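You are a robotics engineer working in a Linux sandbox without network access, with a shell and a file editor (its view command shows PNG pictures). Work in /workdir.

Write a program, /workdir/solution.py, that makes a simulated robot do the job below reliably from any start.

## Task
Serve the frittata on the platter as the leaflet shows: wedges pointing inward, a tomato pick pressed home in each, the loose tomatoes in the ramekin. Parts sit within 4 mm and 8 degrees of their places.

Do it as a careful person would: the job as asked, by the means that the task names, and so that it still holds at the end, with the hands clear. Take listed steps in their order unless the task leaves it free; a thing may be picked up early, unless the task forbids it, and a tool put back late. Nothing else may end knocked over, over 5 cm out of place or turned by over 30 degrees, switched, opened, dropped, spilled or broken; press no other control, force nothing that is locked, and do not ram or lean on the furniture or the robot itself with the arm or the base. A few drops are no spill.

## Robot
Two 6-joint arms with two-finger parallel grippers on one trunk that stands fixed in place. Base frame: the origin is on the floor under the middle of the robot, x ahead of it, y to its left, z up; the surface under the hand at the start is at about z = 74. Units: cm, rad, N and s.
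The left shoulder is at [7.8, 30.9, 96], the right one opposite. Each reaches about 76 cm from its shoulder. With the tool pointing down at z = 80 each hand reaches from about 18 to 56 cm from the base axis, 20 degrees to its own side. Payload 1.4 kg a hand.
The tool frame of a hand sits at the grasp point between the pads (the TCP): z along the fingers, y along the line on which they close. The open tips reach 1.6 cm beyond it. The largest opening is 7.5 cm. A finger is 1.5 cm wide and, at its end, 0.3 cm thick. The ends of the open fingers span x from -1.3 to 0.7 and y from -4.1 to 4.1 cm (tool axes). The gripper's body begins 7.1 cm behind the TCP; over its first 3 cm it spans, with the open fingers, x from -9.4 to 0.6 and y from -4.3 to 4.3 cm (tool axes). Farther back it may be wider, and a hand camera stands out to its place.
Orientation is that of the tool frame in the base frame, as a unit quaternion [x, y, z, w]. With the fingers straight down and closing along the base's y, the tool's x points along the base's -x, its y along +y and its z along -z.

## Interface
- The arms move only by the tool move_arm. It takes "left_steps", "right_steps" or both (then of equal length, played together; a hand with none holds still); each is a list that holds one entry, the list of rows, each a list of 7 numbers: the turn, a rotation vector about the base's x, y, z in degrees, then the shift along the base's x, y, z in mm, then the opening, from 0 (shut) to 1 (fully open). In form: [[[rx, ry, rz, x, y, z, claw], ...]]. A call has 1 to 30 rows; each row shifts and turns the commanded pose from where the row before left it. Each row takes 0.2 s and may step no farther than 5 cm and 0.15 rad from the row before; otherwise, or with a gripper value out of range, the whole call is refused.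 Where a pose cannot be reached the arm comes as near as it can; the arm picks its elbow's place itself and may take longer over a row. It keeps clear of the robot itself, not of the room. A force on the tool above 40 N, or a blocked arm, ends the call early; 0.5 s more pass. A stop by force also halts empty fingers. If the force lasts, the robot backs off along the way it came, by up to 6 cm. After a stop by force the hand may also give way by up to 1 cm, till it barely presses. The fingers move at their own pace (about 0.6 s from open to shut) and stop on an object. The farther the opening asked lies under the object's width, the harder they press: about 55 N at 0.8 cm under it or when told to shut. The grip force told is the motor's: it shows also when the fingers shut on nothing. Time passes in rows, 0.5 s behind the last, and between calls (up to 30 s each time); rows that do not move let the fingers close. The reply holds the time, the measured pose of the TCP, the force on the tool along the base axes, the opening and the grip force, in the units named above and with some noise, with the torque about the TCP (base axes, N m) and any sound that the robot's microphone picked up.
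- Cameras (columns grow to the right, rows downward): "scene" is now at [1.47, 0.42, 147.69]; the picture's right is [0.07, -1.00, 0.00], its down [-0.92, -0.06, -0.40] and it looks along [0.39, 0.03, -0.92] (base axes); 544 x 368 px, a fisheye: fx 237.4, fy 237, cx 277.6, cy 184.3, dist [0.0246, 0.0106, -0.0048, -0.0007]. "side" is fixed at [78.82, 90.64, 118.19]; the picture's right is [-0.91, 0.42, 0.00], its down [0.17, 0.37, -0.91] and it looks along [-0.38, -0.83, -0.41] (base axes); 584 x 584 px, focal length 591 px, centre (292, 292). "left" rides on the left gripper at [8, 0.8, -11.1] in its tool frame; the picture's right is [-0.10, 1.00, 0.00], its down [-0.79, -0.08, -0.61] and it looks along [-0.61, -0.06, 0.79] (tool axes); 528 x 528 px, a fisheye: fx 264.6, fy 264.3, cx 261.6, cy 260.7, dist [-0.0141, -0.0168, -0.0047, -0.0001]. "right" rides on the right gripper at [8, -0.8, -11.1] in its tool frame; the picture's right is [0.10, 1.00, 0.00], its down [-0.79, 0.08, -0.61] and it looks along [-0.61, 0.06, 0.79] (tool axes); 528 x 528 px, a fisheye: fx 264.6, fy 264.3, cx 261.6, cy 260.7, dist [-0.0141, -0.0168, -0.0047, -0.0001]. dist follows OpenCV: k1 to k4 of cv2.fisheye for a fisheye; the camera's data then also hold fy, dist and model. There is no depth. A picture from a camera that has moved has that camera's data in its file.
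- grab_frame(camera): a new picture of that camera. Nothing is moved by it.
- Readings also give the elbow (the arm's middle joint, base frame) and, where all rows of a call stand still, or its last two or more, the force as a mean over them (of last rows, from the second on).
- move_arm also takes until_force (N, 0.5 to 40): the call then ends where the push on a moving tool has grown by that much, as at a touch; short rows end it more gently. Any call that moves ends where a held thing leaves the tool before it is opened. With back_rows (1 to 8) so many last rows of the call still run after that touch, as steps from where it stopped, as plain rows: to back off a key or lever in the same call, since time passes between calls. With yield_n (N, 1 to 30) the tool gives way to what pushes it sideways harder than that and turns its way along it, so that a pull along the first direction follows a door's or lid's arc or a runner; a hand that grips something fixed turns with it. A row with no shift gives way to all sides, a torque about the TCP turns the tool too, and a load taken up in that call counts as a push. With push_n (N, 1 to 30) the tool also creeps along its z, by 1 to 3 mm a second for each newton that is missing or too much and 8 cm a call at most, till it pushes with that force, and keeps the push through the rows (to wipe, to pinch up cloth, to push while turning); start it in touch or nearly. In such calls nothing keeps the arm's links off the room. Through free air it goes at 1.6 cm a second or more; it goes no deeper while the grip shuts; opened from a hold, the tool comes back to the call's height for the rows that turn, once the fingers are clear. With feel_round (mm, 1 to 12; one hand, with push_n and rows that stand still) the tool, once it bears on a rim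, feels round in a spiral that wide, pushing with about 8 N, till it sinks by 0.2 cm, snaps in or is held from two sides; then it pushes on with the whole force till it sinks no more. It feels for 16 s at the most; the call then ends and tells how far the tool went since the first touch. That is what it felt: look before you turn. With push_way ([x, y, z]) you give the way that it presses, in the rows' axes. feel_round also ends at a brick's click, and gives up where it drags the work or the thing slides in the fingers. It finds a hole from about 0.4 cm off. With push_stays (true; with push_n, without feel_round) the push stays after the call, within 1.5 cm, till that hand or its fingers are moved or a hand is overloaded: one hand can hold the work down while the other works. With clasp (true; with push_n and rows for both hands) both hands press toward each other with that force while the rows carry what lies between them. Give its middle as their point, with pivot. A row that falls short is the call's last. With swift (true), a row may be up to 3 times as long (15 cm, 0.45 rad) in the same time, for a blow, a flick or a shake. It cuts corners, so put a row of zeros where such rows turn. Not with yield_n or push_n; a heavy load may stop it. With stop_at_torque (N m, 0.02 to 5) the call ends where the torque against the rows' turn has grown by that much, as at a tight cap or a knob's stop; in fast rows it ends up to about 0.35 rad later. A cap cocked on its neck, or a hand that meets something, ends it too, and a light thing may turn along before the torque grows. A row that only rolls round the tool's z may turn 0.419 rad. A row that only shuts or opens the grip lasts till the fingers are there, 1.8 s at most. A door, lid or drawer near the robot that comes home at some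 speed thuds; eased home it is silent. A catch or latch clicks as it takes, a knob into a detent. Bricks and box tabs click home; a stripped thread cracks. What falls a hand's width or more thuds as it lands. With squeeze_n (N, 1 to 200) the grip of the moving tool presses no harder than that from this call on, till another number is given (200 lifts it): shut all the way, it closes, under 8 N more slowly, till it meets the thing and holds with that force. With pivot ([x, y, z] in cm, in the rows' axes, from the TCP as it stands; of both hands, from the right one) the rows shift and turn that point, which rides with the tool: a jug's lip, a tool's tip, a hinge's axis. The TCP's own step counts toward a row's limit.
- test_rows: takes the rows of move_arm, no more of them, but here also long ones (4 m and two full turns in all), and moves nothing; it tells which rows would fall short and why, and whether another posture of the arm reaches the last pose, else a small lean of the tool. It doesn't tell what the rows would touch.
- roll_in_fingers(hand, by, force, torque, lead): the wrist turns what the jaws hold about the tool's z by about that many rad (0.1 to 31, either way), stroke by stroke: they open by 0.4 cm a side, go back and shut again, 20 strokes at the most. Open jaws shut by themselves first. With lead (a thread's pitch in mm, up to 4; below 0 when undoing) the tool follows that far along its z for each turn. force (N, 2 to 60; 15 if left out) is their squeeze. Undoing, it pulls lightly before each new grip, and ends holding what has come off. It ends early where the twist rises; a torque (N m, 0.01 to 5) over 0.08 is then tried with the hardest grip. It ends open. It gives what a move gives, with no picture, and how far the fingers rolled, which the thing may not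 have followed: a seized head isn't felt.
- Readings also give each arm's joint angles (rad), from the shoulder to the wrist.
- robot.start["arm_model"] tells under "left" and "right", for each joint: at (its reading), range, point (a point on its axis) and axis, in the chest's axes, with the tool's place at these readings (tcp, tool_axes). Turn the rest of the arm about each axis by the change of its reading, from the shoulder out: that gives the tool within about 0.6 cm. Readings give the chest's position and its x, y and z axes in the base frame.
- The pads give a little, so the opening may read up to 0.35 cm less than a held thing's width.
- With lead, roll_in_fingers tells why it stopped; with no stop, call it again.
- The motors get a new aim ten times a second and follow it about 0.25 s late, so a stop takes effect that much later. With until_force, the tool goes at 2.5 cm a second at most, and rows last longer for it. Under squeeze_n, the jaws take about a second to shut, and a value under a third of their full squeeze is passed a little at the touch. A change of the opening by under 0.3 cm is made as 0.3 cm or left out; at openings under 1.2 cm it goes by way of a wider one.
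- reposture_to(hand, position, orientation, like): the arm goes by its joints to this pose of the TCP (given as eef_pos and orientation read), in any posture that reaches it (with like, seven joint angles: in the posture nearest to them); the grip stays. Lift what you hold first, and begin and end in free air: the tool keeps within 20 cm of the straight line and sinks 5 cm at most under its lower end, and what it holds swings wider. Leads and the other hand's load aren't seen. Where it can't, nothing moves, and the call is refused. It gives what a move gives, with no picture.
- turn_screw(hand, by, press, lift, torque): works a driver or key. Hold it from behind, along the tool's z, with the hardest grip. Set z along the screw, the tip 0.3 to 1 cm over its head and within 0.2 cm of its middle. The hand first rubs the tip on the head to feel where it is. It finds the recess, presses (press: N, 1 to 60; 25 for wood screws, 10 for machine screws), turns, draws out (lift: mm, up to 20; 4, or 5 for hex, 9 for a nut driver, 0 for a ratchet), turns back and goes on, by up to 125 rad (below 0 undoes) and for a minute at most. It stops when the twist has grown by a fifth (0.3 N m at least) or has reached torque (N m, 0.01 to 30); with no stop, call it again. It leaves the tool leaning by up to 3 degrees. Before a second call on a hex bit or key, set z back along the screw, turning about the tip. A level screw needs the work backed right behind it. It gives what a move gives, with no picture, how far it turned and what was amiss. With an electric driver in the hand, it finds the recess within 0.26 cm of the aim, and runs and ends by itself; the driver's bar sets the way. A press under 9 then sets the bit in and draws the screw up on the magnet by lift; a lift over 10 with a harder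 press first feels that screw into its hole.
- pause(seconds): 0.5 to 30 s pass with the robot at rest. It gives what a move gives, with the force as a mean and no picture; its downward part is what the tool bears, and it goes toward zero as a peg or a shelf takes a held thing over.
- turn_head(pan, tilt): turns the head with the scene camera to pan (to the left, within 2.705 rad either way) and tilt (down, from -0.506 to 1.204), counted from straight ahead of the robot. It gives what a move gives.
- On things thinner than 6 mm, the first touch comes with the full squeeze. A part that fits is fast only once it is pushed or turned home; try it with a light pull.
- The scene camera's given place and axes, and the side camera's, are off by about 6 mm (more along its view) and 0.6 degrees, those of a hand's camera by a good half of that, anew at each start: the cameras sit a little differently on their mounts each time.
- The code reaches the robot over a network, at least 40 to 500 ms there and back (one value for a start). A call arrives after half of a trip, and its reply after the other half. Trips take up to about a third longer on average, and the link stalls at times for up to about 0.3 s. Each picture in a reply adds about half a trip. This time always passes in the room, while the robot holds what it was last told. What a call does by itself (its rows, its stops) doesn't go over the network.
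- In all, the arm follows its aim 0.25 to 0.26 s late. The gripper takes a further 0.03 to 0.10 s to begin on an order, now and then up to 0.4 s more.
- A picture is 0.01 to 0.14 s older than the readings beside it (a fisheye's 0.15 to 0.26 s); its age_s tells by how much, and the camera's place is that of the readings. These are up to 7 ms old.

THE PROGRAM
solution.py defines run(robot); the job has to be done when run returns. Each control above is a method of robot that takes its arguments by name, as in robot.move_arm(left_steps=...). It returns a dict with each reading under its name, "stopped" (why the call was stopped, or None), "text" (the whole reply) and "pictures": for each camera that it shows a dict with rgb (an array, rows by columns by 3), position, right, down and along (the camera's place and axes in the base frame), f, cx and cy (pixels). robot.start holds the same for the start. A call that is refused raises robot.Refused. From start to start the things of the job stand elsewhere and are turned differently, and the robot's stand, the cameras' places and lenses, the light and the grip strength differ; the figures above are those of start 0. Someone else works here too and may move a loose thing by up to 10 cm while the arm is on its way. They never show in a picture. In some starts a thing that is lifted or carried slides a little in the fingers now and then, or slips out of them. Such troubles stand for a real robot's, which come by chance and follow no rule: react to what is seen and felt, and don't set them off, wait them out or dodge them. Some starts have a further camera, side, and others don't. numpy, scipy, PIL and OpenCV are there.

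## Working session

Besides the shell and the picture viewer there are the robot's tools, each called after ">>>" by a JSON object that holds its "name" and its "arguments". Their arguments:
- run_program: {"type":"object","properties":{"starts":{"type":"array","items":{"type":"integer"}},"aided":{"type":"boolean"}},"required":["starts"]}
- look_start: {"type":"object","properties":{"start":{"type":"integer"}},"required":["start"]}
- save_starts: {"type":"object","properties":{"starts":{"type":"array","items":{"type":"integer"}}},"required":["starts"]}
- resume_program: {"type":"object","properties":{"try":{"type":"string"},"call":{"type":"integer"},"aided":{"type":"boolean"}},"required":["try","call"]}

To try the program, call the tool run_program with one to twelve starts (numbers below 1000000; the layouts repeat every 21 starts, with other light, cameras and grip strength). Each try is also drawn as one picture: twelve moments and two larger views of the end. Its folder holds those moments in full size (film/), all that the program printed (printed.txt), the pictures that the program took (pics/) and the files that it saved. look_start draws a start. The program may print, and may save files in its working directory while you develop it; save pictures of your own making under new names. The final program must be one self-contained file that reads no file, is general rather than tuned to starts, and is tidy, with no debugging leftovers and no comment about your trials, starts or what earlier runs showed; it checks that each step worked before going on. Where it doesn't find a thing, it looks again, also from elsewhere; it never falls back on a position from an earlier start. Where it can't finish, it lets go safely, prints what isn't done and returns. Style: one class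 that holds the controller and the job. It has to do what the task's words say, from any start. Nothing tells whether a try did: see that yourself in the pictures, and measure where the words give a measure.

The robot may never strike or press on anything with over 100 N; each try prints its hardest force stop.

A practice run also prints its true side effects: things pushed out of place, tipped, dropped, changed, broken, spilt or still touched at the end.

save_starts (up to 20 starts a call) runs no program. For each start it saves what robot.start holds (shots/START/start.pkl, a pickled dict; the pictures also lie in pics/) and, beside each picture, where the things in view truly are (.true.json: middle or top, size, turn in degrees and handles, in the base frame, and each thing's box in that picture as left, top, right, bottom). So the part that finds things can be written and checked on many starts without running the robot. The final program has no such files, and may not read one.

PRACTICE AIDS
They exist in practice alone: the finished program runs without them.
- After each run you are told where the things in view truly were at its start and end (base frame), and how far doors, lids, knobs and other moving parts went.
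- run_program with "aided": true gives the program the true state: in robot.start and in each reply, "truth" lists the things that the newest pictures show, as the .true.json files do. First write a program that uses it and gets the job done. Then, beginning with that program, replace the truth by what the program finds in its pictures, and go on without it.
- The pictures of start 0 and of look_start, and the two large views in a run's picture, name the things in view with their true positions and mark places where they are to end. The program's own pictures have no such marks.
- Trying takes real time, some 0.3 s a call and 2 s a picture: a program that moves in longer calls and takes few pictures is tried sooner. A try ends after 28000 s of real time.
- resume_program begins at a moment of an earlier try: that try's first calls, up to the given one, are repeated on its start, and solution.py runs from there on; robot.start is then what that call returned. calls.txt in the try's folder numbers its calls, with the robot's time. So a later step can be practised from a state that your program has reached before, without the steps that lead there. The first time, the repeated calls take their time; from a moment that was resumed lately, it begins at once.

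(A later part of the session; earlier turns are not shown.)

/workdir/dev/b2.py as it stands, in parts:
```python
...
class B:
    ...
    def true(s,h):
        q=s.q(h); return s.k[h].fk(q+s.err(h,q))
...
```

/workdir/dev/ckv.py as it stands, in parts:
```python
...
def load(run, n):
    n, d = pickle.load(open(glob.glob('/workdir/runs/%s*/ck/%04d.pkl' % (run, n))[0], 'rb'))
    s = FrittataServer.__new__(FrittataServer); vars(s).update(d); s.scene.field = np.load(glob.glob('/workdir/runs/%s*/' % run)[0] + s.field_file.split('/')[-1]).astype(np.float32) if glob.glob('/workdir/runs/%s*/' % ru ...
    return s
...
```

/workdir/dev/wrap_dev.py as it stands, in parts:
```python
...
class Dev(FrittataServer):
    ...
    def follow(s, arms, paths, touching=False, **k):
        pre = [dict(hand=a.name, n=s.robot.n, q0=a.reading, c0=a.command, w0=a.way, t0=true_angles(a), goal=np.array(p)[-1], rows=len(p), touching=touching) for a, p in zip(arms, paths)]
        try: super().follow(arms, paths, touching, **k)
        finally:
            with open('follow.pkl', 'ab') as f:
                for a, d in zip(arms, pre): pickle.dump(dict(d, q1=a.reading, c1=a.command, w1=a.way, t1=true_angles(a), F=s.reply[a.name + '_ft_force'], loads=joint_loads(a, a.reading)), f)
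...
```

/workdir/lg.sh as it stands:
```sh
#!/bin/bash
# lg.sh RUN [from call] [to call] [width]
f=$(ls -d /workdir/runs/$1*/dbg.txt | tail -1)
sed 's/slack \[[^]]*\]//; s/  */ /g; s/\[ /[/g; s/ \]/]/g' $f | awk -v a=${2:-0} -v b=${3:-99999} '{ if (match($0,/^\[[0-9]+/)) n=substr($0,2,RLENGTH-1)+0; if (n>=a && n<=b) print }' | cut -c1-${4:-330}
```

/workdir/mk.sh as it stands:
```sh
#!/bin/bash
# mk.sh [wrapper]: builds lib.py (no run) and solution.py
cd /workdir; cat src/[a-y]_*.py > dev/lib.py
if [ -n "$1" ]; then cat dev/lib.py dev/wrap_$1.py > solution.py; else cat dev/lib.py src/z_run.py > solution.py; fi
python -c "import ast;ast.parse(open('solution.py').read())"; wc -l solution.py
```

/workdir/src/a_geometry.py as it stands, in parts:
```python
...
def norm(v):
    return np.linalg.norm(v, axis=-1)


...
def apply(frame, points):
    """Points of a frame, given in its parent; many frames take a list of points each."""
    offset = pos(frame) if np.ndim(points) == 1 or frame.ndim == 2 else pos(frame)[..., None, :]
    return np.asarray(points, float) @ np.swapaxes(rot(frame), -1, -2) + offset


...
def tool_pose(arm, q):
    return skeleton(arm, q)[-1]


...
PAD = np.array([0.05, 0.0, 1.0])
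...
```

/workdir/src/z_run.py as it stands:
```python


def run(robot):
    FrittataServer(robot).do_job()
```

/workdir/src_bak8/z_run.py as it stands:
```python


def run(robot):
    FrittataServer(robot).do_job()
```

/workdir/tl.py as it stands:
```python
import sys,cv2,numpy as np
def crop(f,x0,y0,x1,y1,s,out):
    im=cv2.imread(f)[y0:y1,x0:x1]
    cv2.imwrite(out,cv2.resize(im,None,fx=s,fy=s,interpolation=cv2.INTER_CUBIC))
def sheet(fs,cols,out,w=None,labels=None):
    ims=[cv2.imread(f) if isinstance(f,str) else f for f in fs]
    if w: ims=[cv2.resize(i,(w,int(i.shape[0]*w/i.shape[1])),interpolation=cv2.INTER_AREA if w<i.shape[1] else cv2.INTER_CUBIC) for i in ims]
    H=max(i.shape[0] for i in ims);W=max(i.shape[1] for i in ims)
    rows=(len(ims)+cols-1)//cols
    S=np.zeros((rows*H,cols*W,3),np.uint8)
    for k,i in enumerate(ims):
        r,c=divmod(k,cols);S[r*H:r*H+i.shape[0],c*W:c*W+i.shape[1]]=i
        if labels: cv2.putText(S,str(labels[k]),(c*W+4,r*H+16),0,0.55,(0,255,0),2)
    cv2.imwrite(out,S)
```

```bash
cd /workdir; ./mk.sh dev; ./lg.sh 043_start14 | grep "TAKE\|PRINT\|STEP" | cut -c1-200 | tail -70
```

```text
2408 solution.py
[362 843s] TAKE left wedge [42.96 -11.43 76.12] gap 6.4 cost 8.7 ybt [-90. -0. 34.] at [4.17 0. 0.3]
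[381 882s] STEP 16 {'ramekin': 1, 'tomato': 4, 'wedge': 2, 'pick': 0} 0 real 784
[381 882s] TAKE left wedge [43. -11.53 76.12] gap 6.4 cost 10.4 ybt [-90. -0. 34.] at [4.17 0. 0.3]
[401 923s] STEP 17 {'ramekin': 1, 'tomato': 4, 'wedge': 2, 'pick': 0} 0 real 828
[407 948s] TAKE left wedge [38.92 38.06 75.45] gap 4.4 cost 0.4 ybt [21. 0. 15.] at [2.1 -0.7 -0.]
[425 992s] STEP 18 {'ramekin': 1, 'tomato': 4, 'wedge': 3, 'pick': 0} 0 real 887
[432 1013s] TAKE left wedge [30.7 50.96 75.31] gap 6.4 cost 1.1 ybt [-3. -1. 30.] at [4.14 -0. 0.3]
[456 1074s] STEP 19 {'ramekin': 1, 'tomato': 4, 'wedge': 3, 'pick': 0} 0 real 957
[456 1074s] TAKE left wedge [50.24 1.89 76.12] gap 6.4 cost 3.0 ybt [31. 0. 30.] at [4.14 0. 0.3]
[478 1118s] STEP 20 {'ramekin': 1, 'tomato': 4, 'wedge': 3, 'pick': 0} 0 real 1000
[478 1118s] TAKE left wedge [60.93 43.35 75.3] gap 6.4 cost 1.6 ybt [-97. -0. -15.] at [3.15 0. -0.1]
[508 1187s] STEP 21 {'ramekin': 1, 'tomato': 4, 'wedge': 4, 'pick': 0} 0 real 1065
[508 1187s] TAKE left wedge [35.5 -7.6 76.15] gap 6.4 cost 1.7 ybt [-151. 0. -7.] at [3.44 0. -0.1]
[528 1228s] STEP 22 {'ramekin': 1, 'tomato': 4, 'wedge': 4, 'pick': 0} 0 real 1100
[528 1228s] TAKE left wedge [68.56 14.4 75.61] gap 7.3 cost 4.4 ybt [21. 2. 43.] at [3.22 0. 0.3]
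[553 1288s] STEP 23 {'ramekin': 1, 'tomato': 4, 'wedge': 5, 'pick': 0} 0 real 1153
[553 1288s] TAKE left wedge [30.99 52.17 75.31] gap 6.4 cost 1.1 ybt [124. 0. 8.] at [3.85 0. 0.3]
[575 1335s] STEP 24 {'ramekin': 1, 'tomato': 4, 'wedge': 5, 'pick': 0} 0 real 1196
[575 1335s] TAKE left wedge [50.5 1.28 76.08] gap 6.4 cost 4.3 ybt [31. -2. 32.] at [4.17 -0. 0.3]
[581 1346s] PRINT trying again: the wedge has shifted
[581 1346s] STEP 25 {'ramekin': 1, 'tomato': 4, 'wedge': 5, 'pick': 0} 0 real 1207
[581 1346s] TAKE left wedge [50.51 0.59 76.11] gap 6.4 cost 6.2 ybt [42. 0. 34.] at [4.17 -0. 0.3]
[604 1395s] STEP 26 {'ramekin': 1, 'tomato': 4, 'wedge': 5, 'pick': 0} 0 real 1251
[604 1395s] TAKE left wedge [42.61 6.21 76.03] gap 6.4 cost 4.7 ybt [-89. 0. 32.] at [3.56 0. 0.3]
[625 1440s] STEP 27 {'ramekin': 1, 'tomato': 4, 'wedge': 5, 'pick': 0} 0 real 1290
[625 1440s] TAKE left wedge [42.88 6.4 76.15] gap 6.4 cost 5.1 ybt [-89. 0. 38.] at [3.46 0. 0.3]
[646 1481s] STEP 28 {'ramekin': 1, 'tomato': 4, 'wedge': 5, 'pick': 0} 0 real 1331
[646 1481s] TAKE left wedge [43.1 -11.53 76.15] gap 6.4 cost 11.8 ybt [-90. -0. 35.] at [4.17 0. 0.3]
[667 1524s] STEP 29 {'ramekin': 1, 'tomato': 4, 'wedge': 4, 'pick': 0} 0 real 1373
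[667 1524s] TAKE left wedge [42.8 6.57 76.12] gap 6.4 cost 6.7 ybt [-89. 0. 49.] at [3.26 -0. 0.3]
[688 1566s] STEP 30 {'ramekin': 1, 'tomato': 4, 'wedge': 5, 'pick': 0} 0 real 1416
[688 1566s] TAKE left wedge [42.73 6.43 76.13] gap 6.4 cost 8.2 ybt [-89. -0. 46.] at [3.34 -0. 0.3]
[708 1606s] STEP 31 {'ramekin': 1, 'tomato': 4, 'wedge': 5, 'pick': 0} 0 real 1457
[708 1606s] TAKE right pick [43.76 -29.32 75.82] gap 4.0 cost 0.7 ybt [70. 0. 0.] at [-0. 0. 0.]
[755 1719s] STEP 32 {'ramekin': 1, 'tomato': 4, 'wedge': 5, 'pick': 0} 1 real 1575
[755 1719s] TAKE right pick [40.2 -41.97 75.2] gap 4.0 cost 0.1 ybt [-81. 0. 7.] at [0. 0. -0.]
[810 1853s] STEP 33 {'ramekin': 1, 'tomato': 4, 'wedge': 5, 'pick': 0} 2 real 1722
[810 1853s] TAKE right pick [46.59 -45.59 75.82] gap 4.0 cost 2.6 ybt [106. 0. -38.] at [0. 0. 0.3]
[858 1974s] STEP 34 {'ramekin': 1, 'tomato': 4, 'wedge': 5, 'pick': 0} 3 real 1847
[858 1974s] TAKE right pick [63.94 -36.31 75.2] gap 4.0 cost 4.0 ybt [8. 0. 30.] at [0. -0. 0.]
[864 1999s] PRINT trying again: the pick has shifted
[864 1999s] STEP 35 {'ramekin': 1, 'tomato': 4, 'wedge': 6, 'pick': 0} 3 real 1872
[864 1999s] TAKE right pick [56.2 -46.59 75.19] gap 4.0 cost 4.0 ybt [23. -8. 15.] at [-0.23 -0.07 -0.06]
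[885 2060s] STEP 36 {'ramekin': 1, 'tomato': 4, 'wedge': 6, 'pick': 0} 3 real 1929
[885 2060s] TAKE right pick [35.12 -38.19 75.19] gap 4.0 cost 0.1 ybt [-98. 0. 8.] at [-0. 0. 0.]
[892 2083s] PRINT trying again: the pick has shifted
[892 2083s] STEP 37 {'ramekin': 1, 'tomato': 4, 'wedge': 6, 'pick': 0} 3 real 1944
[892 2083s] TAKE right pick [35. -38.38 75.2] gap 4.0 cost 1.6 ybt [-97. 0. 7.] at [0. -0. 0.]
[898 2100s] PRINT trying again: the pick has shifted
[898 2100s] STEP 38 {'ramekin': 1, 'tomato': 4, 'wedge': 6, 'pick': 0} 3 real 1957
[898 2100s] TAKE right pick [34.99 -38.4 75.19] gap 4.0 cost 3.1 ybt [-97. 0. 7.] at [0. -0. -0.]
[904 2117s] PRINT trying again: the pick has shifted
[904 2117s] STEP 39 {'ramekin': 1, 'tomato': 4, 'wedge': 6, 'pick': 0} 3 real 1970
[904 2117s] TAKE right pick [35. -38.42 75.2] gap 4.0 cost 4.6 ybt [-97. 0. 7.] at [0. 0. 0.]
[952 2236s] STEP 40 {'ramekin': 1, 'tomato': 4, 'wedge': 5, 'pick': 0} 4 real 2085
[952 2236s] TAKE right pick [63.72 -36.35 75.19] gap 4.0 cost 5.2 ybt [6. 0. 30.] at [-0. 0. -0.]
[959 2262s] PRINT trying again: the pick has shifted
[959 2262s] STEP 41 {'ramekin': 1, 'tomato': 4, 'wedge': 6, 'pick': 0} 4 real 2109
[959 2262s] TAKE right pick [63.66 -36.32 75.18] gap 4.0 cost 6.7 ybt [5. 0. 30.] at [0. 0. 0.]
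[965 2281s] PRINT trying again: the pick has shifted
[965 2281s] STEP 42 {'ramekin': 1, 'tomato': 4, 'wedge': 6, 'pick': 0} 4 real 2127
[965 2281s] TAKE right pick [63.66 -36.31 75.19] gap 4.0 cost 8.2 ybt [5. 0. 30.] at [-0. -0. 0.]
[971 2301s] PRINT trying again: the pick has shifted
[971 2301s] STEP 43 {'ramekin': 1, 'tomato': 4, 'wedge': 6, 'pick': 0} 4 real 2146
[971 2301s] TAKE right pick [63.64 -36.28 75.19] gap 4.0 cost 9.7 ybt [5. 0. 30.] at [0. -0. 0.]
[977 2321s] PRINT trying again: the pick has shifted
[977 2321s] STEP 44 {'ramekin': 1, 'tomato': 4, 'wedge': 6, 'pick': 0} 4 real 2166
[977 2321s] TAKE right pick [63.64 -36.32 75.19] gap 4.0 cost 11.2 ybt [5. 0. 30.] at [-0. 0. -0.]
[983 2341s] PRINT trying again: the pick has shifted
[984 2347s] PRINT not in place: pick (2 of 6)
```

```bash
cd /workdir; ./lg.sh 043_start6 | grep "TAKE\|PRINT\|STEP" | cut -c1-200 | tail -90
```

```text
[48 118s] STEP 0 {'ramekin': 0, 'tomato': 0, 'wedge': 0, 'pick': 0} 0 real 194
[48 118s] TAKE left wedge [36.21 10.85 75.31] gap 7.3 cost 1.5 ybt [57. -0. 15.] at [3.95 -0. -0.1]
[70 197s] STEP 1 {'ramekin': 0, 'tomato': 0, 'wedge': 0, 'pick': 0} 0 real 243
[70 197s] TAKE right tomato [38.59 -11.13 75.21] gap 3.9 cost 1.5 ybt [110. 0. 15.] at [0. 0. -0.]
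[86 236s] STEP 2 {'ramekin': 0, 'tomato': 0, 'wedge': 0, 'pick': 0} 0 real 271
[86 236s] TAKE right tomato [37.69 -15.88 75.2] gap 3.9 cost 1.5 ybt [-30. 0. 15.] at [-0. 0. -0.]
[104 280s] STEP 3 {'ramekin': 0, 'tomato': 0, 'wedge': 0, 'pick': 0} 0 real 302
[125 334s] STEP 4 {'ramekin': 0, 'tomato': 0, 'wedge': 0, 'pick': 0} 0 real 340
[125 334s] TAKE right ramekin [66.98 -25.43 73.94] gap 2.6 cost 0.0 ybt [-45. 15. 23.] at [-2.7 -2.68 2.19]
[149 386s] STEP 5 {'ramekin': 0, 'tomato': 0, 'wedge': 0, 'pick': 0} 0 real 377
[149 386s] TAKE right tomato [45.16 -37.23 75.92] gap 3.9 cost 0.1 ybt [-60. 0. 0.] at [-0. 0. -0.]
[165 421s] STEP 6 {'ramekin': 1, 'tomato': 0, 'wedge': 0, 'pick': 0} 0 real 403
[165 421s] TAKE right tomato [46.56 -49.78 75.19] gap 3.9 cost 0.1 ybt [-90. 0. 42.] at [-0. 0. -0.]
[184 468s] STEP 7 {'ramekin': 1, 'tomato': 1, 'wedge': 0, 'pick': 0} 0 real 437
[184 468s] TAKE right tomato [34.96 -37.99 75.19] gap 3.9 cost 1.5 ybt [-90. 0. 15.] at [0. 0. -0.]
[202 514s] STEP 8 {'ramekin': 1, 'tomato': 2, 'wedge': 0, 'pick': 0} 0 real 468
[202 514s] TAKE right tomato [37.14 -23.98 75.19] gap 3.9 cost 1.5 ybt [90. 0. 15.] at [-0. 0. -0.]
[219 551s] STEP 9 {'ramekin': 1, 'tomato': 3, 'wedge': 0, 'pick': 0} 0 real 494
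[219 551s] TAKE left wedge [47.26 17.06 76.5] gap 6.4 cost 1.4 ybt [0. -0. 38.] at [4.24 -0. 0.3]
[242 608s] STEP 10 {'ramekin': 1, 'tomato': 4, 'wedge': 0, 'pick': 0} 0 real 536
[242 608s] TAKE left wedge [58.64 22.47 76.5] gap 6.4 cost 1.3 ybt [-42. -0. 34.] at [4.17 0. 0.3]
[269 669s] STEP 11 {'ramekin': 1, 'tomato': 4, 'wedge': 1, 'pick': 0} 0 real 585
[269 669s] TAKE left wedge [43.51 -11.63 76.11] gap 6.4 cost 3.3 ybt [-89. -0. 38.] at [4.24 0. 0.3]
[293 720s] STEP 12 {'ramekin': 1, 'tomato': 4, 'wedge': 1, 'pick': 0} 0 real 630
[293 720s] TAKE left wedge [43.18 -11.54 76.11] gap 6.4 cost 4.5 ybt [-90. -0. 34.] at [4.17 0. 0.3]
[319 779s] PRINT trying again: the wedge is not where it was
[319 779s] STEP 13 {'ramekin': 1, 'tomato': 4, 'wedge': 1, 'pick': 0} 0 real 676
[327 801s] TAKE left wedge [41.88 -11.08 76.1] gap 6.4 cost 7.2 ybt [-117. -1. 38.] at [4.24 -0. 0.3]
[354 863s] STEP 14 {'ramekin': 1, 'tomato': 4, 'wedge': 1, 'pick': 0} 0 real 747
[354 863s] TAKE left wedge [44.99 35.75 76.55] gap 6.4 cost 1.8 ybt [24. 0. 23.] at [4.03 0. 0.3]
[366 894s] PRINT trying again: the wedge cannot be set down as it is held
[366 894s] STEP 15 {'ramekin': 1, 'tomato': 4, 'wedge': 2, 'pick': 0} 0 real 775
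[377 922s] TAKE left wedge [35. 39.9 75.32] gap 6.4 cost 1.1 ybt [107. -0. 34.] at [4.17 0. 0.3]
[400 968s] STEP 16 {'ramekin': 1, 'tomato': 4, 'wedge': 2, 'pick': 0} 0 real 848
[400 968s] TAKE left wedge [55.06 43.62 75.28] gap 6.4 cost 0.3 ybt [-83. 0. -8.] at [3.44 -0. -0.1]
[425 1026s] STEP 17 {'ramekin': 1, 'tomato': 4, 'wedge': 3, 'pick': 0} 0 real 896
[425 1026s] TAKE left wedge [68.24 35.92 75.9] gap 7.3 cost 0.5 ybt [30. 3. 39.] at [3.08 0. -0.1]
[438 1059s] PRINT trying again: the wedge cannot be set down as it is held
[438 1059s] STEP 18 {'ramekin': 1, 'tomato': 4, 'wedge': 4, 'pick': 0} 0 real 926
[450 1088s] TAKE left wedge [34.67 39.26 75.34] gap 7.3 cost 0.4 ybt [-54. 0. 34.] at [3.42 -0. -0.1]
[472 1133s] STEP 19 {'ramekin': 1, 'tomato': 4, 'wedge': 4, 'pick': 0} 0 real 996
[472 1133s] TAKE left wedge [42.8 6.21 76.12] gap 6.4 cost 2.1 ybt [-88. 0. 42.] at [3.38 -0. 0.3]
[496 1186s] STEP 20 {'ramekin': 1, 'tomato': 4, 'wedge': 4, 'pick': 0} 0 real 1051
[496 1186s] TAKE left wedge [42.77 6.23 76.1] gap 6.4 cost 3.7 ybt [-88. -0. 49.] at [3.26 -0. 0.3]
[516 1228s] STEP 21 {'ramekin': 1, 'tomato': 4, 'wedge': 4, 'pick': 0} 0 real 1090
[516 1228s] TAKE left wedge [42.76 6.17 76.1] gap 6.4 cost 5.2 ybt [-89. -0. 49.] at [3.26 -0. 0.3]
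[537 1271s] STEP 22 {'ramekin': 1, 'tomato': 4, 'wedge': 4, 'pick': 0} 0 real 1131
[537 1271s] TAKE left wedge [42.93 6.1 76.11] gap 6.4 cost 6.7 ybt [-88. -0. 49.] at [3.26 0. 0.3]
[559 1318s] STEP 23 {'ramekin': 1, 'tomato': 4, 'wedge': 4, 'pick': 0} 0 real 1178
[559 1318s] TAKE left wedge [42.78 6.12 76.12] gap 6.4 cost 8.2 ybt [-88. -0. 46.] at [3.34 -0. 0.3]
[579 1360s] STEP 24 {'ramekin': 1, 'tomato': 4, 'wedge': 4, 'pick': 0} 0 real 1221
[579 1360s] TAKE left wedge [30.92 52.17 75.32] gap 6.4 cost 2.6 ybt [-48. -0. 7.] at [3.85 0. 0.3]
[602 1412s] STEP 25 {'ramekin': 1, 'tomato': 4, 'wedge': 5, 'pick': 0} 0 real 1266
[602 1412s] TAKE right pick [29.89 -23.55 75.21] gap 4.0 cost 0.1 ybt [109. 0. 7.] at [0. -0. -0.]
[650 1533s] STEP 26 {'ramekin': 1, 'tomato': 4, 'wedge': 5, 'pick': 0} 1 real 1390
[650 1533s] TAKE right pick [39.17 -41.8 75.22] gap 4.0 cost 0.1 ybt [47. 0. 8.] at [-0. 0. -0.]
[695 1642s] STEP 27 {'ramekin': 1, 'tomato': 4, 'wedge': 5, 'pick': 0} 2 real 1512
[695 1642s] TAKE right pick [67.62 -36.12 75.2] gap 3.2 cost 2.6 ybt [104. -16. -23.] at [0. -0. 0.]
[740 1751s] STEP 28 {'ramekin': 1, 'tomato': 4, 'wedge': 5, 'pick': 0} 3 real 1630
[740 1751s] TAKE right pick [34.46 -30.41 75.2] gap 4.0 cost 3.4 ybt [136. 8. -37.] at [0. -0. -0.]
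[747 1774s] PRINT trying again: the pick has shifted
[747 1774s] STEP 29 {'ramekin': 1, 'tomato': 4, 'wedge': 6, 'pick': 0} 3 real 1650
[747 1774s] TAKE right pick [34.45 -30.35 75.2] gap 4.0 cost 4.5 ybt [135. 8. -37.] at [0. 0. -0.]
[794 1887s] STEP 30 {'ramekin': 1, 'tomato': 4, 'wedge': 5, 'pick': 0} 4 real 1768
[794 1887s] TAKE right pick [46.03 -31.45 75.82] gap 4.0 cost 3.8 ybt [16. 0. -7.] at [-0. 0. 0.3]
[815 1944s] STEP 31 {'ramekin': 1, 'tomato': 4, 'wedge': 6, 'pick': 0} 4 real 1819
[815 1944s] TAKE right pick [35.03 -43.97 75.19] gap 4.0 cost 0.1 ybt [40. 0. 0.] at [-0. 0. -0.]
[822 1962s] PRINT trying again: the pick has shifted
[822 1962s] STEP 32 {'ramekin': 1, 'tomato': 4, 'wedge': 6, 'pick': 0} 4 real 1833
[822 1962s] TAKE right pick [35.23 -43.71 75.18] gap 4.0 cost 1.6 ybt [38. 0. 7.] at [0. -0. -0.]
[862 2058s] STEP 33 {'ramekin': 1, 'tomato': 4, 'wedge': 5, 'pick': 0} 5 real 1930
[862 2058s] TAKE right pick [77.92 -29.23 75.19] gap 3.2 cost 10.4 ybt [-11. 16. 53.] at [-0.24 0.03 0.26]
[877 2097s] PRINT trying again: the grip on the pick failed
[877 2097s] STEP 34 {'ramekin': 1, 'tomato': 4, 'wedge': 6, 'pick': 0} 5 real 1953
[884 2116s] PRINT trying again: no pick can be reached
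[884 2116s] STEP 35 {'ramekin': 1, 'tomato': 4, 'wedge': 6, 'pick': 0} 5 real 1967
[890 2131s] PRINT trying again: no pick can be reached
[890 2131s] STEP 36 {'ramekin': 1, 'tomato': 4, 'wedge': 6, 'pick': 0} 5 real 1980
[896 2145s] PRINT trying again: no pick can be reached
[896 2145s] STEP 37 {'ramekin': 1, 'tomato': 4, 'wedge': 6, 'pick': 0} 5 real 1991
[902 2160s] PRINT trying again: no pick can be reached
[902 2160s] STEP 38 {'ramekin': 1, 'tomato': 4, 'wedge': 6, 'pick': 0} 5 real 2002
[908 2174s] PRINT trying again: no pick can be reached
[909 2181s] PRINT not in place: pick (1 of 6)
```

```bash
cd /workdir; ./lg.sh 043_start14 858 910 260 | grep -v "settle\|TEXT"| head -60
```

```text
[858 1974s] INSPECT wedge d [0.06 0.02 0.38 0. 0. 0.] m0.78/303 local [-0.15 0.04 -0.01] 1 platter [42.88 -2.85 74.] 0.9 elev [67, 71]
[858 1974s] STEP 34 {'ramekin': 1, 'tomato': 4, 'wedge': 5, 'pick': 0} 3 real 1847
[858 1974s] TAKE right pick [63.94 -36.31 75.2] gap 4.0 cost 4.0 ybt [8. 0. 30.] at [0. -0. 0.]
[860 1990s] obs r | pick [63.94 -36.27 75.19] 92.7 d[-15.39 8.19 -3.08 -0. 0.04 -0.01] m0.93/61 true [63.7, -36.4, 75.2] -172.0/105
[864 1999s] INSPECT pick d [9.26 -12.17 0.16 -0.22 -0.07 0.] m0.98/148 local [20.29 -33.83 1.19] 113 platter [42.88 -2.85 74.] 0.9 elev [77, 55]
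[864 1999s] PRINT trying again: the pick has shifted
[864 1999s] STEP 35 {'ramekin': 1, 'tomato': 4, 'wedge': 6, 'pick': 0} 3 real 1872
[864 1999s] RECOVER
[864 1999s] TAKE right pick [56.2 -46.59 75.19] gap 4.0 cost 4.0 ybt [23. -8. 15.] at [-0.23 -0.07 -0.06]
[867 2018s] obs r | pick [56.25 -46.49 75.19] 63.1 d[-5.59 -0.35 -1.1 0.05 0.11 -0.01] m0.92/63 true [56.0, -46.6, 75.2] -156.0/105
[873 2032s] fingers 2.31 (2.4, 5.8)
[874 2032s] obs r | pick [56.37 -46.52 75.19] 87.3 d[2.47 6.55 1.54 0.12 -0.04 0.] m0.83/35 true [56.0, -46.6, 75.2] -158.0/104
[875 2035s] line lack [0.1 -0.04 0.08] [-0.4, 1.1, -0.3]
[875 2035s] LAY_ASIDE
[875 2035s] SET_DOWN
[875 2035s] release [35. -38. 75.25] 158.1 gap 4.2 cost 6.6
[878 2046s] obs r | HELD [0.02 0.07 1.29] at [35.07 -37.71 79.83] d[0.07 -0. 0.84 0.01 -0. 0.] m0.85/34 b-83 true [34.8, -37.9, 80.0] -111.0/98
[878 2046s] release [35. -38. 75.25] 158.1 gap 4.2 cost 5.7
[879 2049s] line lack [-0.12 0.03 -0.] [1.4, -0.3, -0.3]
[882 2056s] line lack [-0.11 0.06 0.11] [1.2, -0.4, -2.1]
[883 2058s] fingers 4.16 (4.17, 0.2)
[885 2060s] obs r | pick [35.12 -38.19 75.19] -171.8 d[-9.16 1.42 -1.67 0.12 -0.19 -0.06] m0.92/62 true [34.9, -38.3, 75.2] -115.0/97
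[885 2060s] STEP 36 {'ramekin': 1, 'tomato': 4, 'wedge': 6, 'pick': 0} 3 real 1929
[885 2060s] TAKE right pick [35.12 -38.19 75.19] gap 4.0 cost 0.1 ybt [-98. 0. 8.] at [-0. 0. 0.]
[888 2074s] obs r | pick [35.13 -38.39 75.19] 124.2 d[12.41 -10.08 1.05 0. -0.2 -0.] m0.93/59 true [34.9, -38.3, 75.2] -115.0/97
[892 2083s] INSPECT pick d [-0.36 -16.09 -3.72 -0.13 0.01 0.01] m0.93/130 local [-8.46 -35.39 1.2] 132 platter [42.88 -2.85 74.] 0.9 elev [71, 72]
[892 2083s] PRINT trying again: the pick has shifted
[892 2083s] STEP 37 {'ramekin': 1, 'tomato': 4, 'wedge': 6, 'pick': 0} 3 real 1944
[892 2083s] RECOVER
[892 2083s] TAKE right pick [35. -38.38 75.2] gap 4.0 cost 1.6 ybt [-97. 0. 7.] at [0. -0. 0.]
[894 2090s] obs r | pick [35.12 -38.4 75.19] 116.5 d[0.2 14.39 2.93 0.12 -0.03 -0.01] m0.97/61 true [34.9, -38.3, 75.2] -115.0/97
[898 2100s] INSPECT pick d [0.79 4.79 0.78 -0.14 0.01 0.] m0.94/130 local [-8.48 -35.41 1.19] -138 platter [42.88 -2.85 74.] 0.9 elev [72, 72]
[898 2100s] PRINT trying again: the pick has shifted
[898 2100s] STEP 38 {'ramekin': 1, 'tomato': 4, 'wedge': 6, 'pick': 0} 3 real 1957
[898 2100s] RECOVER
[898 2100s] TAKE right pick [34.99 -38.4 75.19] gap 4.0 cost 3.1 ybt [-97. 0. 7.] at [0. -0. -0.]
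[900 2107s] obs r | pick [35.12 -38.4 75.19] 157.7 d[1.68 17.66 2.65 0.13 -0. -0.] m0.95/60 true [34.9, -38.3, 75.2] -115.0/97
[904 2117s] INSPECT pick d [1.05 1.68 0.72 -0.12 -0.02 0.01] m0.93/130 local [-8.47 -35.43 1.2] -113 platter [42.88 -2.85 74.] 0.9 elev [71, 72]
[904 2117s] PRINT trying again: the pick has shifted
[904 2117s] STEP 39 {'ramekin': 1, 'tomato': 4, 'wedge': 6, 'pick': 0} 3 real 1970
[904 2117s] RECOVER
[904 2117s] TAKE right pick [35. -38.42 75.2] gap 4.0 cost 4.6 ybt [-97. 0. 7.] at [0. 0. 0.]
[906 2124s] obs r | pick [35.14 -38.4 75.19] 162.3 d[0.21 7.76 0.98 0.14 0.01 -0.01] m0.93/60 true [34.9, -38.3, 75.2] -115.0/97
[910 2133s] fingers 2.29 (2.32, 3.1)
```

```bash
cd /workdir; ./lg.sh 043_start6 862 892 260 | head -60; cat dev/k1.py; cat ov.py
```

```text
[862 2058s] INSPECT wedge d [0.15 0. 0.28 0. -0.04 0.01] m0.76/304 local [-0.05 0.09 -0.01] 0 platter [43.14 -3.02 74.] 1.3 elev [86, 56]
[862 2058s] STEP 33 {'ramekin': 1, 'tomato': 4, 'wedge': 5, 'pick': 0} 5 real 1930
[862 2058s] TAKE right pick [77.92 -29.23 75.19] gap 3.2 cost 10.4 ybt [-11. 16. 53.] at [-0.24 0.03 0.26]
[865 2071s] obs r | pick [77.61 -29.24 75.19] -6.0 d[6.35 -0.2 0.33 -0.32 -0.01 -0.] m0.86/59 true [52.1, -8.0, 79.1] -168.0/0
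[867 2077s] settle r 2 [-0.08 -0.15 0.2]
[871 2088s] settle r 4 [0.05 -0.03 -0.28]
[872 2088s] fingers 2.31 (2.29, 0.0)
[873 2090s] fingers 2.01 (1.98, 0.1)
[874 2091s] fingers 1.70 (1.78, 0.0)
[875 2093s] fingers 1.50 (1.47, 0.0)
[876 2094s] fingers 3.20 (3.19, 0.1)
[877 2097s] PRINT trying again: the grip on the pick failed
[877 2097s] STEP 34 {'ramekin': 1, 'tomato': 4, 'wedge': 6, 'pick': 0} 5 real 1953
[877 2097s] RECOVER
[877 2097s] SEEK
[884 2116s] PRINT trying again: no pick can be reached
[884 2116s] STEP 35 {'ramekin': 1, 'tomato': 4, 'wedge': 6, 'pick': 0} 5 real 1967
[884 2116s] RECOVER
[884 2116s] SEEK
[890 2131s] PRINT trying again: no pick can be reached
[890 2131s] STEP 36 {'ramekin': 1, 'tomato': 4, 'wedge': 6, 'pick': 0} 5 real 1980
[890 2131s] RECOVER
[890 2131s] SEEK
from off import *
def get(run,n):
    st,hand,pic,T=pickle.load(open(glob.glob(f'/workdir/runs/{run}*/obs/%04d.pkl'%n)[0],'rb'))
    arms=st['arms']; arm=[a for a in arms if a.name==hand][0]; other=[a for a in arms if a is not arm][0]
    for t in st['things']: t.parts=PIERCED_WEDGE if pierced(t) else SHAPES[t.kind]
    return st,arm,make_view(pic,arm,other),T
if __name__=='__main__':
  ims=[]
  for n in map(int,sys.argv[2:]):
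    st,arm,v,T=get(sys.argv[1],n)
    w=arm.load or st['focus'][0]
    if arm.load: w.pose=v.tool@arm.held
    tie(w,.08,.08,.15,.15); b=w.pose
    S=adjust([v],[w],(6,3,1.5),but(st['things'],w),reach=16)
    print(n,twist_to(b,w.pose)*[57,57,57,1,1,1],w.match,w.due)
    im=draw(v,[w],S,k=4); c=np.int32(project(v,apply(w.pose,[2.,0,0]))*4); ims.append(im[max(c[1]-400,0):c[1]+400,c[0]-400:c[0]+400])
  cv2.imwrite('/workdir/v/a.png',np.hstack([cv2.resize(i,(800,800)) for i in ims]))
import sys,glob,cv2
from tl import sheet
run=sorted(glob.glob('runs/%s*'%sys.argv[1]))[-1]; o=dict(x.split('=') for x in sys.argv[2:] if '=' in x); ns=[int(x) for x in sys.argv[2:] if '=' not in x]
fs=[f for n in ns for f in glob.glob(run+'/ov/%04d_*'%n)]; x0,y0,x1,y1=eval(o.get('c','(100,40,700,640)'))
sheet([cv2.imread(f)[y0:y1,x0:x1] for f in fs],int(o.get('n',3)),'v/a.png',w=int(o.get('w',500)),labels=[f.split('/')[-1][:-4] for f in fs])
```

```bash
cd /workdir; ls runs/043_start6/pics | sed -n '1,3p;$p'; ls runs/043_start6/film; python ov.py 043_start6 865 n=1 w=800; ls runs/043_start6/ov | tail -5; ls runs/043_start6/pics | tail -30; cat dev/off.py; cat tl.py | head -30
```

```text
000_left.json
000_left.png
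000_right.json
974_scene.png
00_0s.png
01_59s.png
02_154s.png
03_220s.png
04_345s.png
05_536s.png
06_819s.png
07_1068s.png
08_1318s.png
09_1542s.png
10_1901s.png
11_2182s.png
0848_r.jpg
0856_r.jpg
0862_i0.jpg
0862_i1.jpg
0865_r.jpg
944_right.json
944_right.png
948_right.json
948_right.png
950_right.json
950_right.png
952_right.json
952_right.png
954_right.json
954_right.png
956_right.json
956_right.png
958_right.json
958_right.png
960_right.json
960_right.png
962_right.json
962_right.png
964_right.json
964_right.png
966_right.json
966_right.png
968_right.json
968_right.png
970_right.json
970_right.png
972_right.json
972_right.png
974_scene.json
974_scene.png
import sys,glob,pickle,json,time,copy; sys.path.insert(0,'/workdir'); sys.path.insert(0,'/workdir/dev')
from lib import *
from tl import sheet
np.set_printoptions(precision=2,suppress=True,linewidth=200)
def load(n):
    f=sorted(glob.glob(f'/workdir/runs/01[2-5]_start{n}/log.pkl'))[-1]; D=pickle.load(open(f,'rb'))
    arms=[read_arm(D['start'],h) for h in HANDS]; views=[]; truth=[]
    for d in D['log']:
        for a,st in zip(arms,d['arms']): vars(a).update({k:st[k] for k in('seat','reading','way','gap')})
        i=HANDS.index(d['hand']); views.append(make_view(d['pic'],arms[i],arms[1-i])); truth+=d.get('truth') or []
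    for f in glob.glob(f'/workdir/shots/{n}/pics/*.true.json'): truth+=json.load(open(f))['things']
    T=[]
    for t in truth:
        if not any(norm(np.array(t['centre'])-u['centre'])<1 and t['name']==u['name'] for u in T): T.append(t)
    return D,arms,views,T
def gam(rgb): return (255*(np.clip(rgb[...,::-1],0,255)/255.)**.75).astype(np.uint8)
def ortho(views,z=0,res=.15,med=True,box=(16,90,-64,70)):
    P=np.stack(np.meshgrid(np.arange(box[1],box[0],-res),np.arange(box[3],box[2],-res),[TABLE+z],indexing='ij'),-1)[:,:,0]; S=0;W=1e-9
    for v in views:
        px,seen=in_sight(v,P); d=P-pos(v.eye); w=(seen*(-d[...,2]/norm(d)**3*1e3)**2)[...,None]; S=S+w*sample(v.rgb,px); W=W+w
    return gam(S/W)
def draw(v,things=(),sight=(),k=2,mask=True):
    im=cv2.resize(gam(v.rgb),None,fx=k,fy=k,interpolation=cv2.INTER_CUBIC)
    if mask:
        m=cv2.resize((v.depth<1e3).astype(np.uint8),im.shape[1::-1],interpolation=0); im[cv2.morphologyEx(m,cv2.MORPH_GRADIENT,np.ones((2,2)))>0]=(255,0,255)
    for part,T in parts_of(things):
        P,_=outline(part,apply(inverse(T),pos(v.eye))); cv2.polylines(im,[np.int32((project(v,apply(T,P)).clip(-2000,2000)*k-.5)*16)],True,(255,255,0),1,cv2.LINE_AA,4)
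    for *_,s in sight:
        if s.view is v:
            for g,st,e in zip(s.pixels,s.strength,misses(s)[0]): cv2.circle(im,tuple(np.int32((g*k-.5)*16)),20,(0,255,0) if st>.08 and abs(e)<1.2 else (0,0,255),-1,cv2.LINE_AA,4)
    return im

def topview(views,things,z=1.9,res=.12,box=(16,86,-60,56)):
    im=ortho(views,z,res,box=box)
    for t in things:
        for part in SHAPES[t.kind]:
            P=apply(t.pose,part.points); uv=np.c_[(box[3]-P[:,1]),(box[1]-P[:,0])]/res; cv2.polylines(im,[cv2.convexHull(np.int32(uv*16))],True,(255,255,0) if t.pose[2,2]>.98 or t.kind!='wedge' else (0,0,255),1,cv2.LINE_AA,4)
        cv2.putText(im,'%.2f'%t.match,(int((box[3]-t.pose[1,3])/res)+8,int((box[1]-t.pose[0,3])/res)-8),0,.4,(255,0,0),1,cv2.LINE_AA)
    return im
import sys,cv2,numpy as np
def crop(f,x0,y0,x1,y1,s,out):
    im=cv2.imread(f)[y0:y1,x0:x1]
    cv2.imwrite(out,cv2.resize(im,None,fx=s,fy=s,interpolation=cv2.INTER_CUBIC))
def sheet(fs,cols,out,w=None,labels=None):
    ims=[cv2.imread(f) if isinstance(f,str) else f for f in fs]
    if w: ims=[cv2.resize(i,(w,int(i.shape[0]*w/i.shape[1])),interpolation=cv2.INTER_AREA if w<i.shape[1] else cv2.INTER_CUBIC) for i in ims]
    H=max(i.shape[0] for i in ims);W=max(i.shape[1] for i in ims)
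    rows=(len(ims)+cols-1)//cols
    S=np.zeros((rows*H,cols*W,3),np.uint8)
    for k,i in enumerate(ims):
        r,c=divmod(k,cols);S[r*H:r*H+i.shape[0],c*W:c*W+i.shape[1]]=i
        if labels: cv2.putText(S,str(labels[k]),(c*W+4,r*H+16),0,0.55,(0,255,0),2)
    cv2.imwrite(out,S)
```

View /workdir/v/a.png

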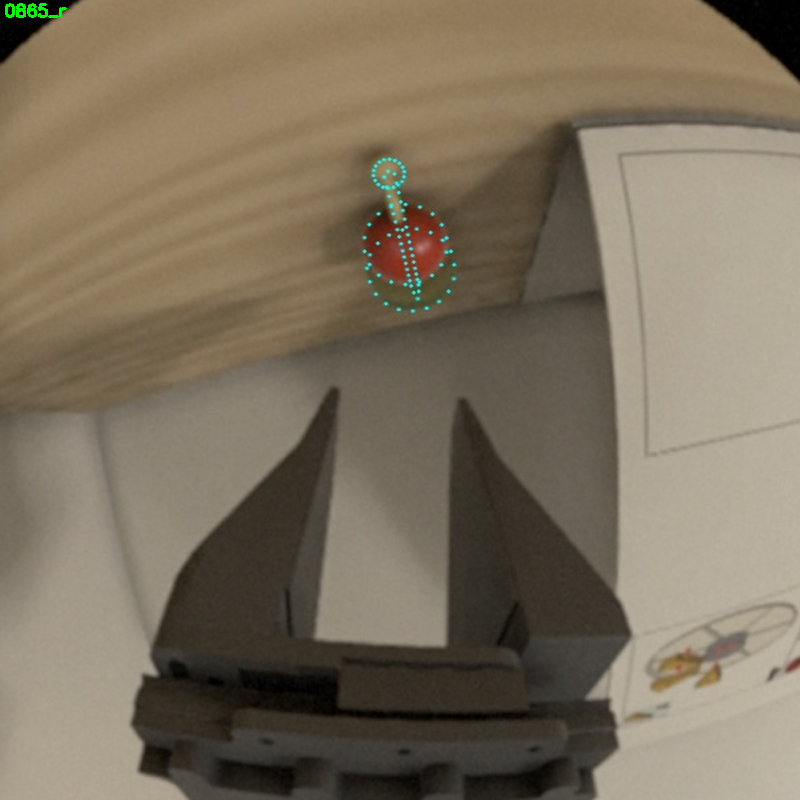

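```bash
cd /workdir; python - <<'E'
import json,glob,numpy as np
for n in range(20):
    T=[]
    for f in glob.glob(f'/workdir/shots/{n}/pics/*.true.json'):
        for t in json.load(open(f))['things']:
            if not any(np.linalg.norm(np.array(t['centre'])-u['centre'])<1 and t['name']==u['name'] for u in T): T.append(t)
    print(n,[(t['name'].split()[-1][:4],t['centre'][:2],t['yaw'],t['tilt']) for t in T if t['centre'][0]>69 and t['name'].split()[-1] in('pick','tomato','wedge','ramekin')])
E
tail -12 runs/043_start6/calls.txt | cut -c1-150; ls runs/043_start6; cat dev/ckv.py; cat dev/sym.py
```

```text
0 [('pick', [74.5, -30.0], -27.0, 105)]
1 [('rame', [73.6, -38.0], -157.0, 0), ('wedg', [71.8, 33.3], 3.0, 10)]
2 [('rame', [72.1, -37.5], 57.0, 0), ('wedg', [70.5, 20.3], -116.0, 0)]
3 []
4 [('rame', [71.7, -39.6], -31.0, 0), ('wedg', [70.3, 25.9], -112.0, 0)]
5 [('rame', [77.3, -28.3], -153.0, 0)]
6 []
7 [('rame', [73.6, -24.0], -45.0, 0)]
8 []
9 []
10 [('rame', [80.8, -26.6], 169.0, 0)]
11 [('wedg', [69.2, 45.0], -91.0, 0)]
12 [('rame', [70.9, -38.5], -26.0, 0), ('wedg', [72.8, 27.1], -132.0, 21)]
13 [('pick', [78.8, -30.1], 36.0, 105)]
14 []
15 [('wedg', [70.9, 37.3], -67.0, 15)]
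16 [('toma', [73.8, -33.8], 43.0, 0)]
17 [('toma', [73.6, -35.2], 63.0, 0)]
18 [('toma', [76.4, -23.9], 176.0, 0)]
19 [('rame', [78.4, -20.6], 88.0, 0)]
899 2156.7 s move_arm
900 2156.8 s grab_frame
901 2159.6 s move_arm
902 2159.7 s grab_frame
903 2164.4 s move_arm
904 2164.5 s grab_frame
905 2171.1 s move_arm
906 2171.2 s grab_frame
907 2174.4 s move_arm
908 2174.5 s grab_frame
909 2181.4 s move_arm
910 2181.6 s grab_frame
calls.txt
ck
dbg.txt
field48.npy
film
film.png
follow.pkl
obs
ov
pics
printed.txt
solution.py
two
from lib import *
import pickle, sys, glob
np.set_printoptions(precision=2, suppress=True, linewidth=200)
def load(run, n):
    n, d = pickle.load(open(glob.glob('/workdir/runs/%s*/ck/%04d.pkl' % (run, n))[0], 'rb'))
    s = FrittataServer.__new__(FrittataServer); vars(s).update(d); s.scene.field = np.load(glob.glob('/workdir/runs/%s*/' % run)[0] + s.field_file.split('/')[-1]).astype(np.float32) if glob.glob('/workdir/runs/%s*/' % run + s.field_file.split('/')[-1]) else np.load(s.field_file).astype(np.float32)
    return s
if __name__ == '__main__':
    s = load(sys.argv[1], int(sys.argv[2]))
    for t in s.scene.things: print(t.kind, pos(t.pose), 'yaw %.0f' % np.degrees(heading(t.pose[:3, 0])), 'z', t.pose[:3, 2], 'm%.2f/%d' % (t.match, t.due), t.home, t.tries)
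from g4 import *
import lib
class Sym(FrittataServer):
    """perfect execution, no vision"""
    def __init__(s, n, verbose=0):
        arms, s.scene = world(n); s.arms = arms; s.left, s.right = arms; s.platter = s.scene.things[0]; s.lost = []; s.v = verbose; s.log = []
        s.troubled, s.checked, s.failures, s.searches = False, False, Counter(), Counter(dict.fromkeys(ORDER, 9))
        s.robot = Record(Refused=KeyError); s.reply = dict(text='snap', stopped=None); s.rows = s.calls = 0; s.turns = 0
        for t in s.scene.things: t.tries = 0; t.hole_seen = False
        for a in arms:
            a.way = np.zeros(6); a.squeeze = 0; a.claw = 1; a.gap = 7.5; a.midlines = [0]; s.put(a, joint_angles(a, HOME[a.name])); a.command = a.reading
    def put(s, a, q):
        r = q
        for _ in range(4): r = r + q - true_angles(a, r, a.way)
        a.reading = a.command = r
    def say(s, *a):
        s.log.append(' '.join(map(str, a)))
        if s.v: print(*a, flush=True)
    def follow(s, arms, paths, touching=False, **k):
        for a, p in zip(arms, paths):
            p = np.array(p); s.calls += 1; s.rows += len(p) + 4
            if joint_room(a, p).min() < -0.1 : s.say('LIMIT', a.name, joint_room(a, p).min().round(2), sys._getframe(2).f_code.co_name)
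            s.put(a, p[-1])
            if a.claw * FULL_GAP > 0 and not a.load: a.gap = a.claw * FULL_GAP
    def send(s, arms, commands, **k):
        for a, c in zip(arms, commands): a.reading = a.command = np.array(c)[-1]
        return True
    def relax(s, arms): pass
    def fingers(s, a, gap, squeeze=20):
        a.claw = gap / FULL_GAP; a.gap = gap or (a.gap if a.load else s.width); a.squeeze = 0 if gap else 5
    def close_on(s, a, width): a.gap = width; a.claw = width / FULL_GAP; a.squeeze = 4; return True
    def take_up(s, g):
        s.width = g.width
        s.say('TAKE', g.arm.name[0], g.thing.kind, pos(g.thing.pose).round(), 'w %.1f cost %.1f' % (g.width, g.cost)); super().take_up(g)
    def slide_platter(s, goal): s.width = .5; s.say('SLIDE', goal); super().slide_platter(goal)
    def look(s, arm): t = true_pose(arm); return Record(tool=t, eye=t @ arm.seat, arm=arm)
    def observe(s, arm, *a, **k):
        if arm.load: arm.load.pose = true_pose(arm) @ arm.held
    def refit(s, *a, **k): pass
    def pivot(s, arm): s.turns = 0; super().pivot(arm)
    def sight_pick(s, arm):
        if s.turns: arm.held = pose(about(1, deg(45) - tip_angle(arm.held)) @ rot(arm.held), pos(arm.held))
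        s.turns += 1
    def press_home(s, arm): pass
    def seek(s, t): s.say('SEEK', t.kind, pos(t.pose).round()); s.scene.things.append(t); t.tries = 0; t.hole_seen = False; t.pose = pose(levelled(t), pos(t.pose)); t.pose = shifted(t.pose, (TABLE + 0.05 - apply(t.pose, corners(t))[:, 2].min()) * UP)
    def lay_aside(s, arm, user): t = arm.load; super().lay_aside(arm, user); s.say('ASIDE', t.kind, pos(t.pose).round(), t.pose[2, 2].round(2), true_pose(arm)[:3, 2].round(2))
    def shove(s, arm, w, push): s.say('SHOVE', pos(w.pose).round(), '%.1f' % push.cost); super().shove(arm, w, push)
lib.hole_depth = lambda views, face, others: np.sign(face[0, 2] + face[1, 2] * .3)
if __name__ == '__main__':
    v = sys.argv[1] == 'v'
    for n in map(int, sys.argv[1 + v:]):
        t0 = time.time(); s = Sym(n, v); lib.print = lambda *a: s.say('PRINT', *a); k = 0
        while s.step() and k < 90: k += 1
        s.report()
        keep = [l for l in s.log if not l.startswith(('TAKE', 'ASIDE', 'SLIDE')) or (l.startswith('TAKE') and float(l.split()[-1]) > 6)]
        print(n, 'steps', k, 'asides', sum(l.startswith('ASIDE') for l in s.log), 'rows', s.rows, '%.0fs' % (time.time() - t0), dict(Counter(keep)), flush=True)
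        pickle.dump(s.scene.things, open(f'/tmp/sym{n}.pkl', 'wb'))
```

```bash
cd /workdir/dev; python ckv.py 043_start6 862 | grep pick; python ckv.py 043_start6 884 | grep pick; python - <<'E'
from k1 import *
from ckv import load
import pickle
f=open('/workdir/runs/043_start6/follow.pkl','rb')
s=load('043_start6',862); arm=s.right
while 1:
    try: d=pickle.load(f)
    except EOFError: break
    if 862<=d['n']<=877 and d['hand']=='right':
        print(d['n'],'goal',apply(tool_pose(arm,d['goal']),PAD),'got',apply(tool_pose(arm,d['t1']),PAD),'tip',apply(tool_pose(arm,d['t1']),[.3,0,1.6]),d['F'],d['t1'])
E
cd ..; python - <<'E'
from tl import *
import glob
sheet(sorted(glob.glob('runs/043_start6/pics/9[3-4]*_right.png'))[-9:],3,'v/a.png',w=520,labels=[f[-13:-10] for f in sorted(glob.glob('runs/043_start6/pics/9[3-4]*_right.png'))[-9:]])
E
```

```text
pick [ 77.92 -29.23  75.19] yaw -38 z [-0.99  0.02 -0.17] m0.88/64 False 0
862 goal [ 77.38 -30.44  79.71] got [ 77.44 -30.57  79.7 ] tip [ 77.79 -30.49  79.17] [5.8, -0.4, -1.2] [-0.04  1.36  0.38  0.45  0.03 -0.33]
865 goal [ 77.23 -29.66  76.92] got [ 76.74 -29.55  76.18] tip [ 77.08 -29.47  75.64] [5.6, -1.2, -2.5] [-0.02  1.39  0.44  0.38  0.02 -0.33]
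866 goal [ 77.23 -29.66  76.92] got [ 77.31 -29.52  76.72] tip [ 77.66 -29.43  76.18] [1.8, -0.6, -1.3] [-0.02  1.42  0.37  0.41  0.02 -0.33]
867 goal [ 77.31 -29.23  75.38] got [ 77.22 -29.28  75.05] tip [ 77.57 -29.19  74.51] [3.3, 0.7, -1.0] [-0.01  1.44  0.38  0.37  0.01 -0.34]
868 goal [ 77.36 -29.25  75.19] got [ 77.59 -29.22  75.76] tip [ 77.95 -29.13  75.22] [-11.6, -0.5, 1.2] [-0.01  1.44  0.38  0.36  0.01 -0.34]
869 goal [ 77.3  -29.24  75.45] got [ 77.27 -29.19  75.67] tip [ 77.62 -29.11  75.13] [4.1, -1.1, -1.3] [-0.01  1.44  0.36  0.4   0.01 -0.34]
870 goal [ 77.26 -29.23  75.66] got [ 77.26 -29.2   75.66] tip [ 77.61 -29.12  75.12] [1.3, -0.2, -0.3] [-0.01  1.44  0.36  0.4   0.01 -0.33]
876 goal [ 77.31 -30.39  80.5 ] got [ 77.32 -30.31  80.69] tip [ 77.68 -30.22  80.16] [-11.2, -0.7, -0.7] [-0.03  1.31  0.43  0.43  0.03 -0.33]
877 goal [ 74.45 -33.03  83.54] got [ 74.62 -33.03  83.62] tip [ 75.01 -32.95  83.1 ] [10.4, -0.9, 0.9] [-0.06  1.1   0.73  0.41 -0.13 -0.78]
```

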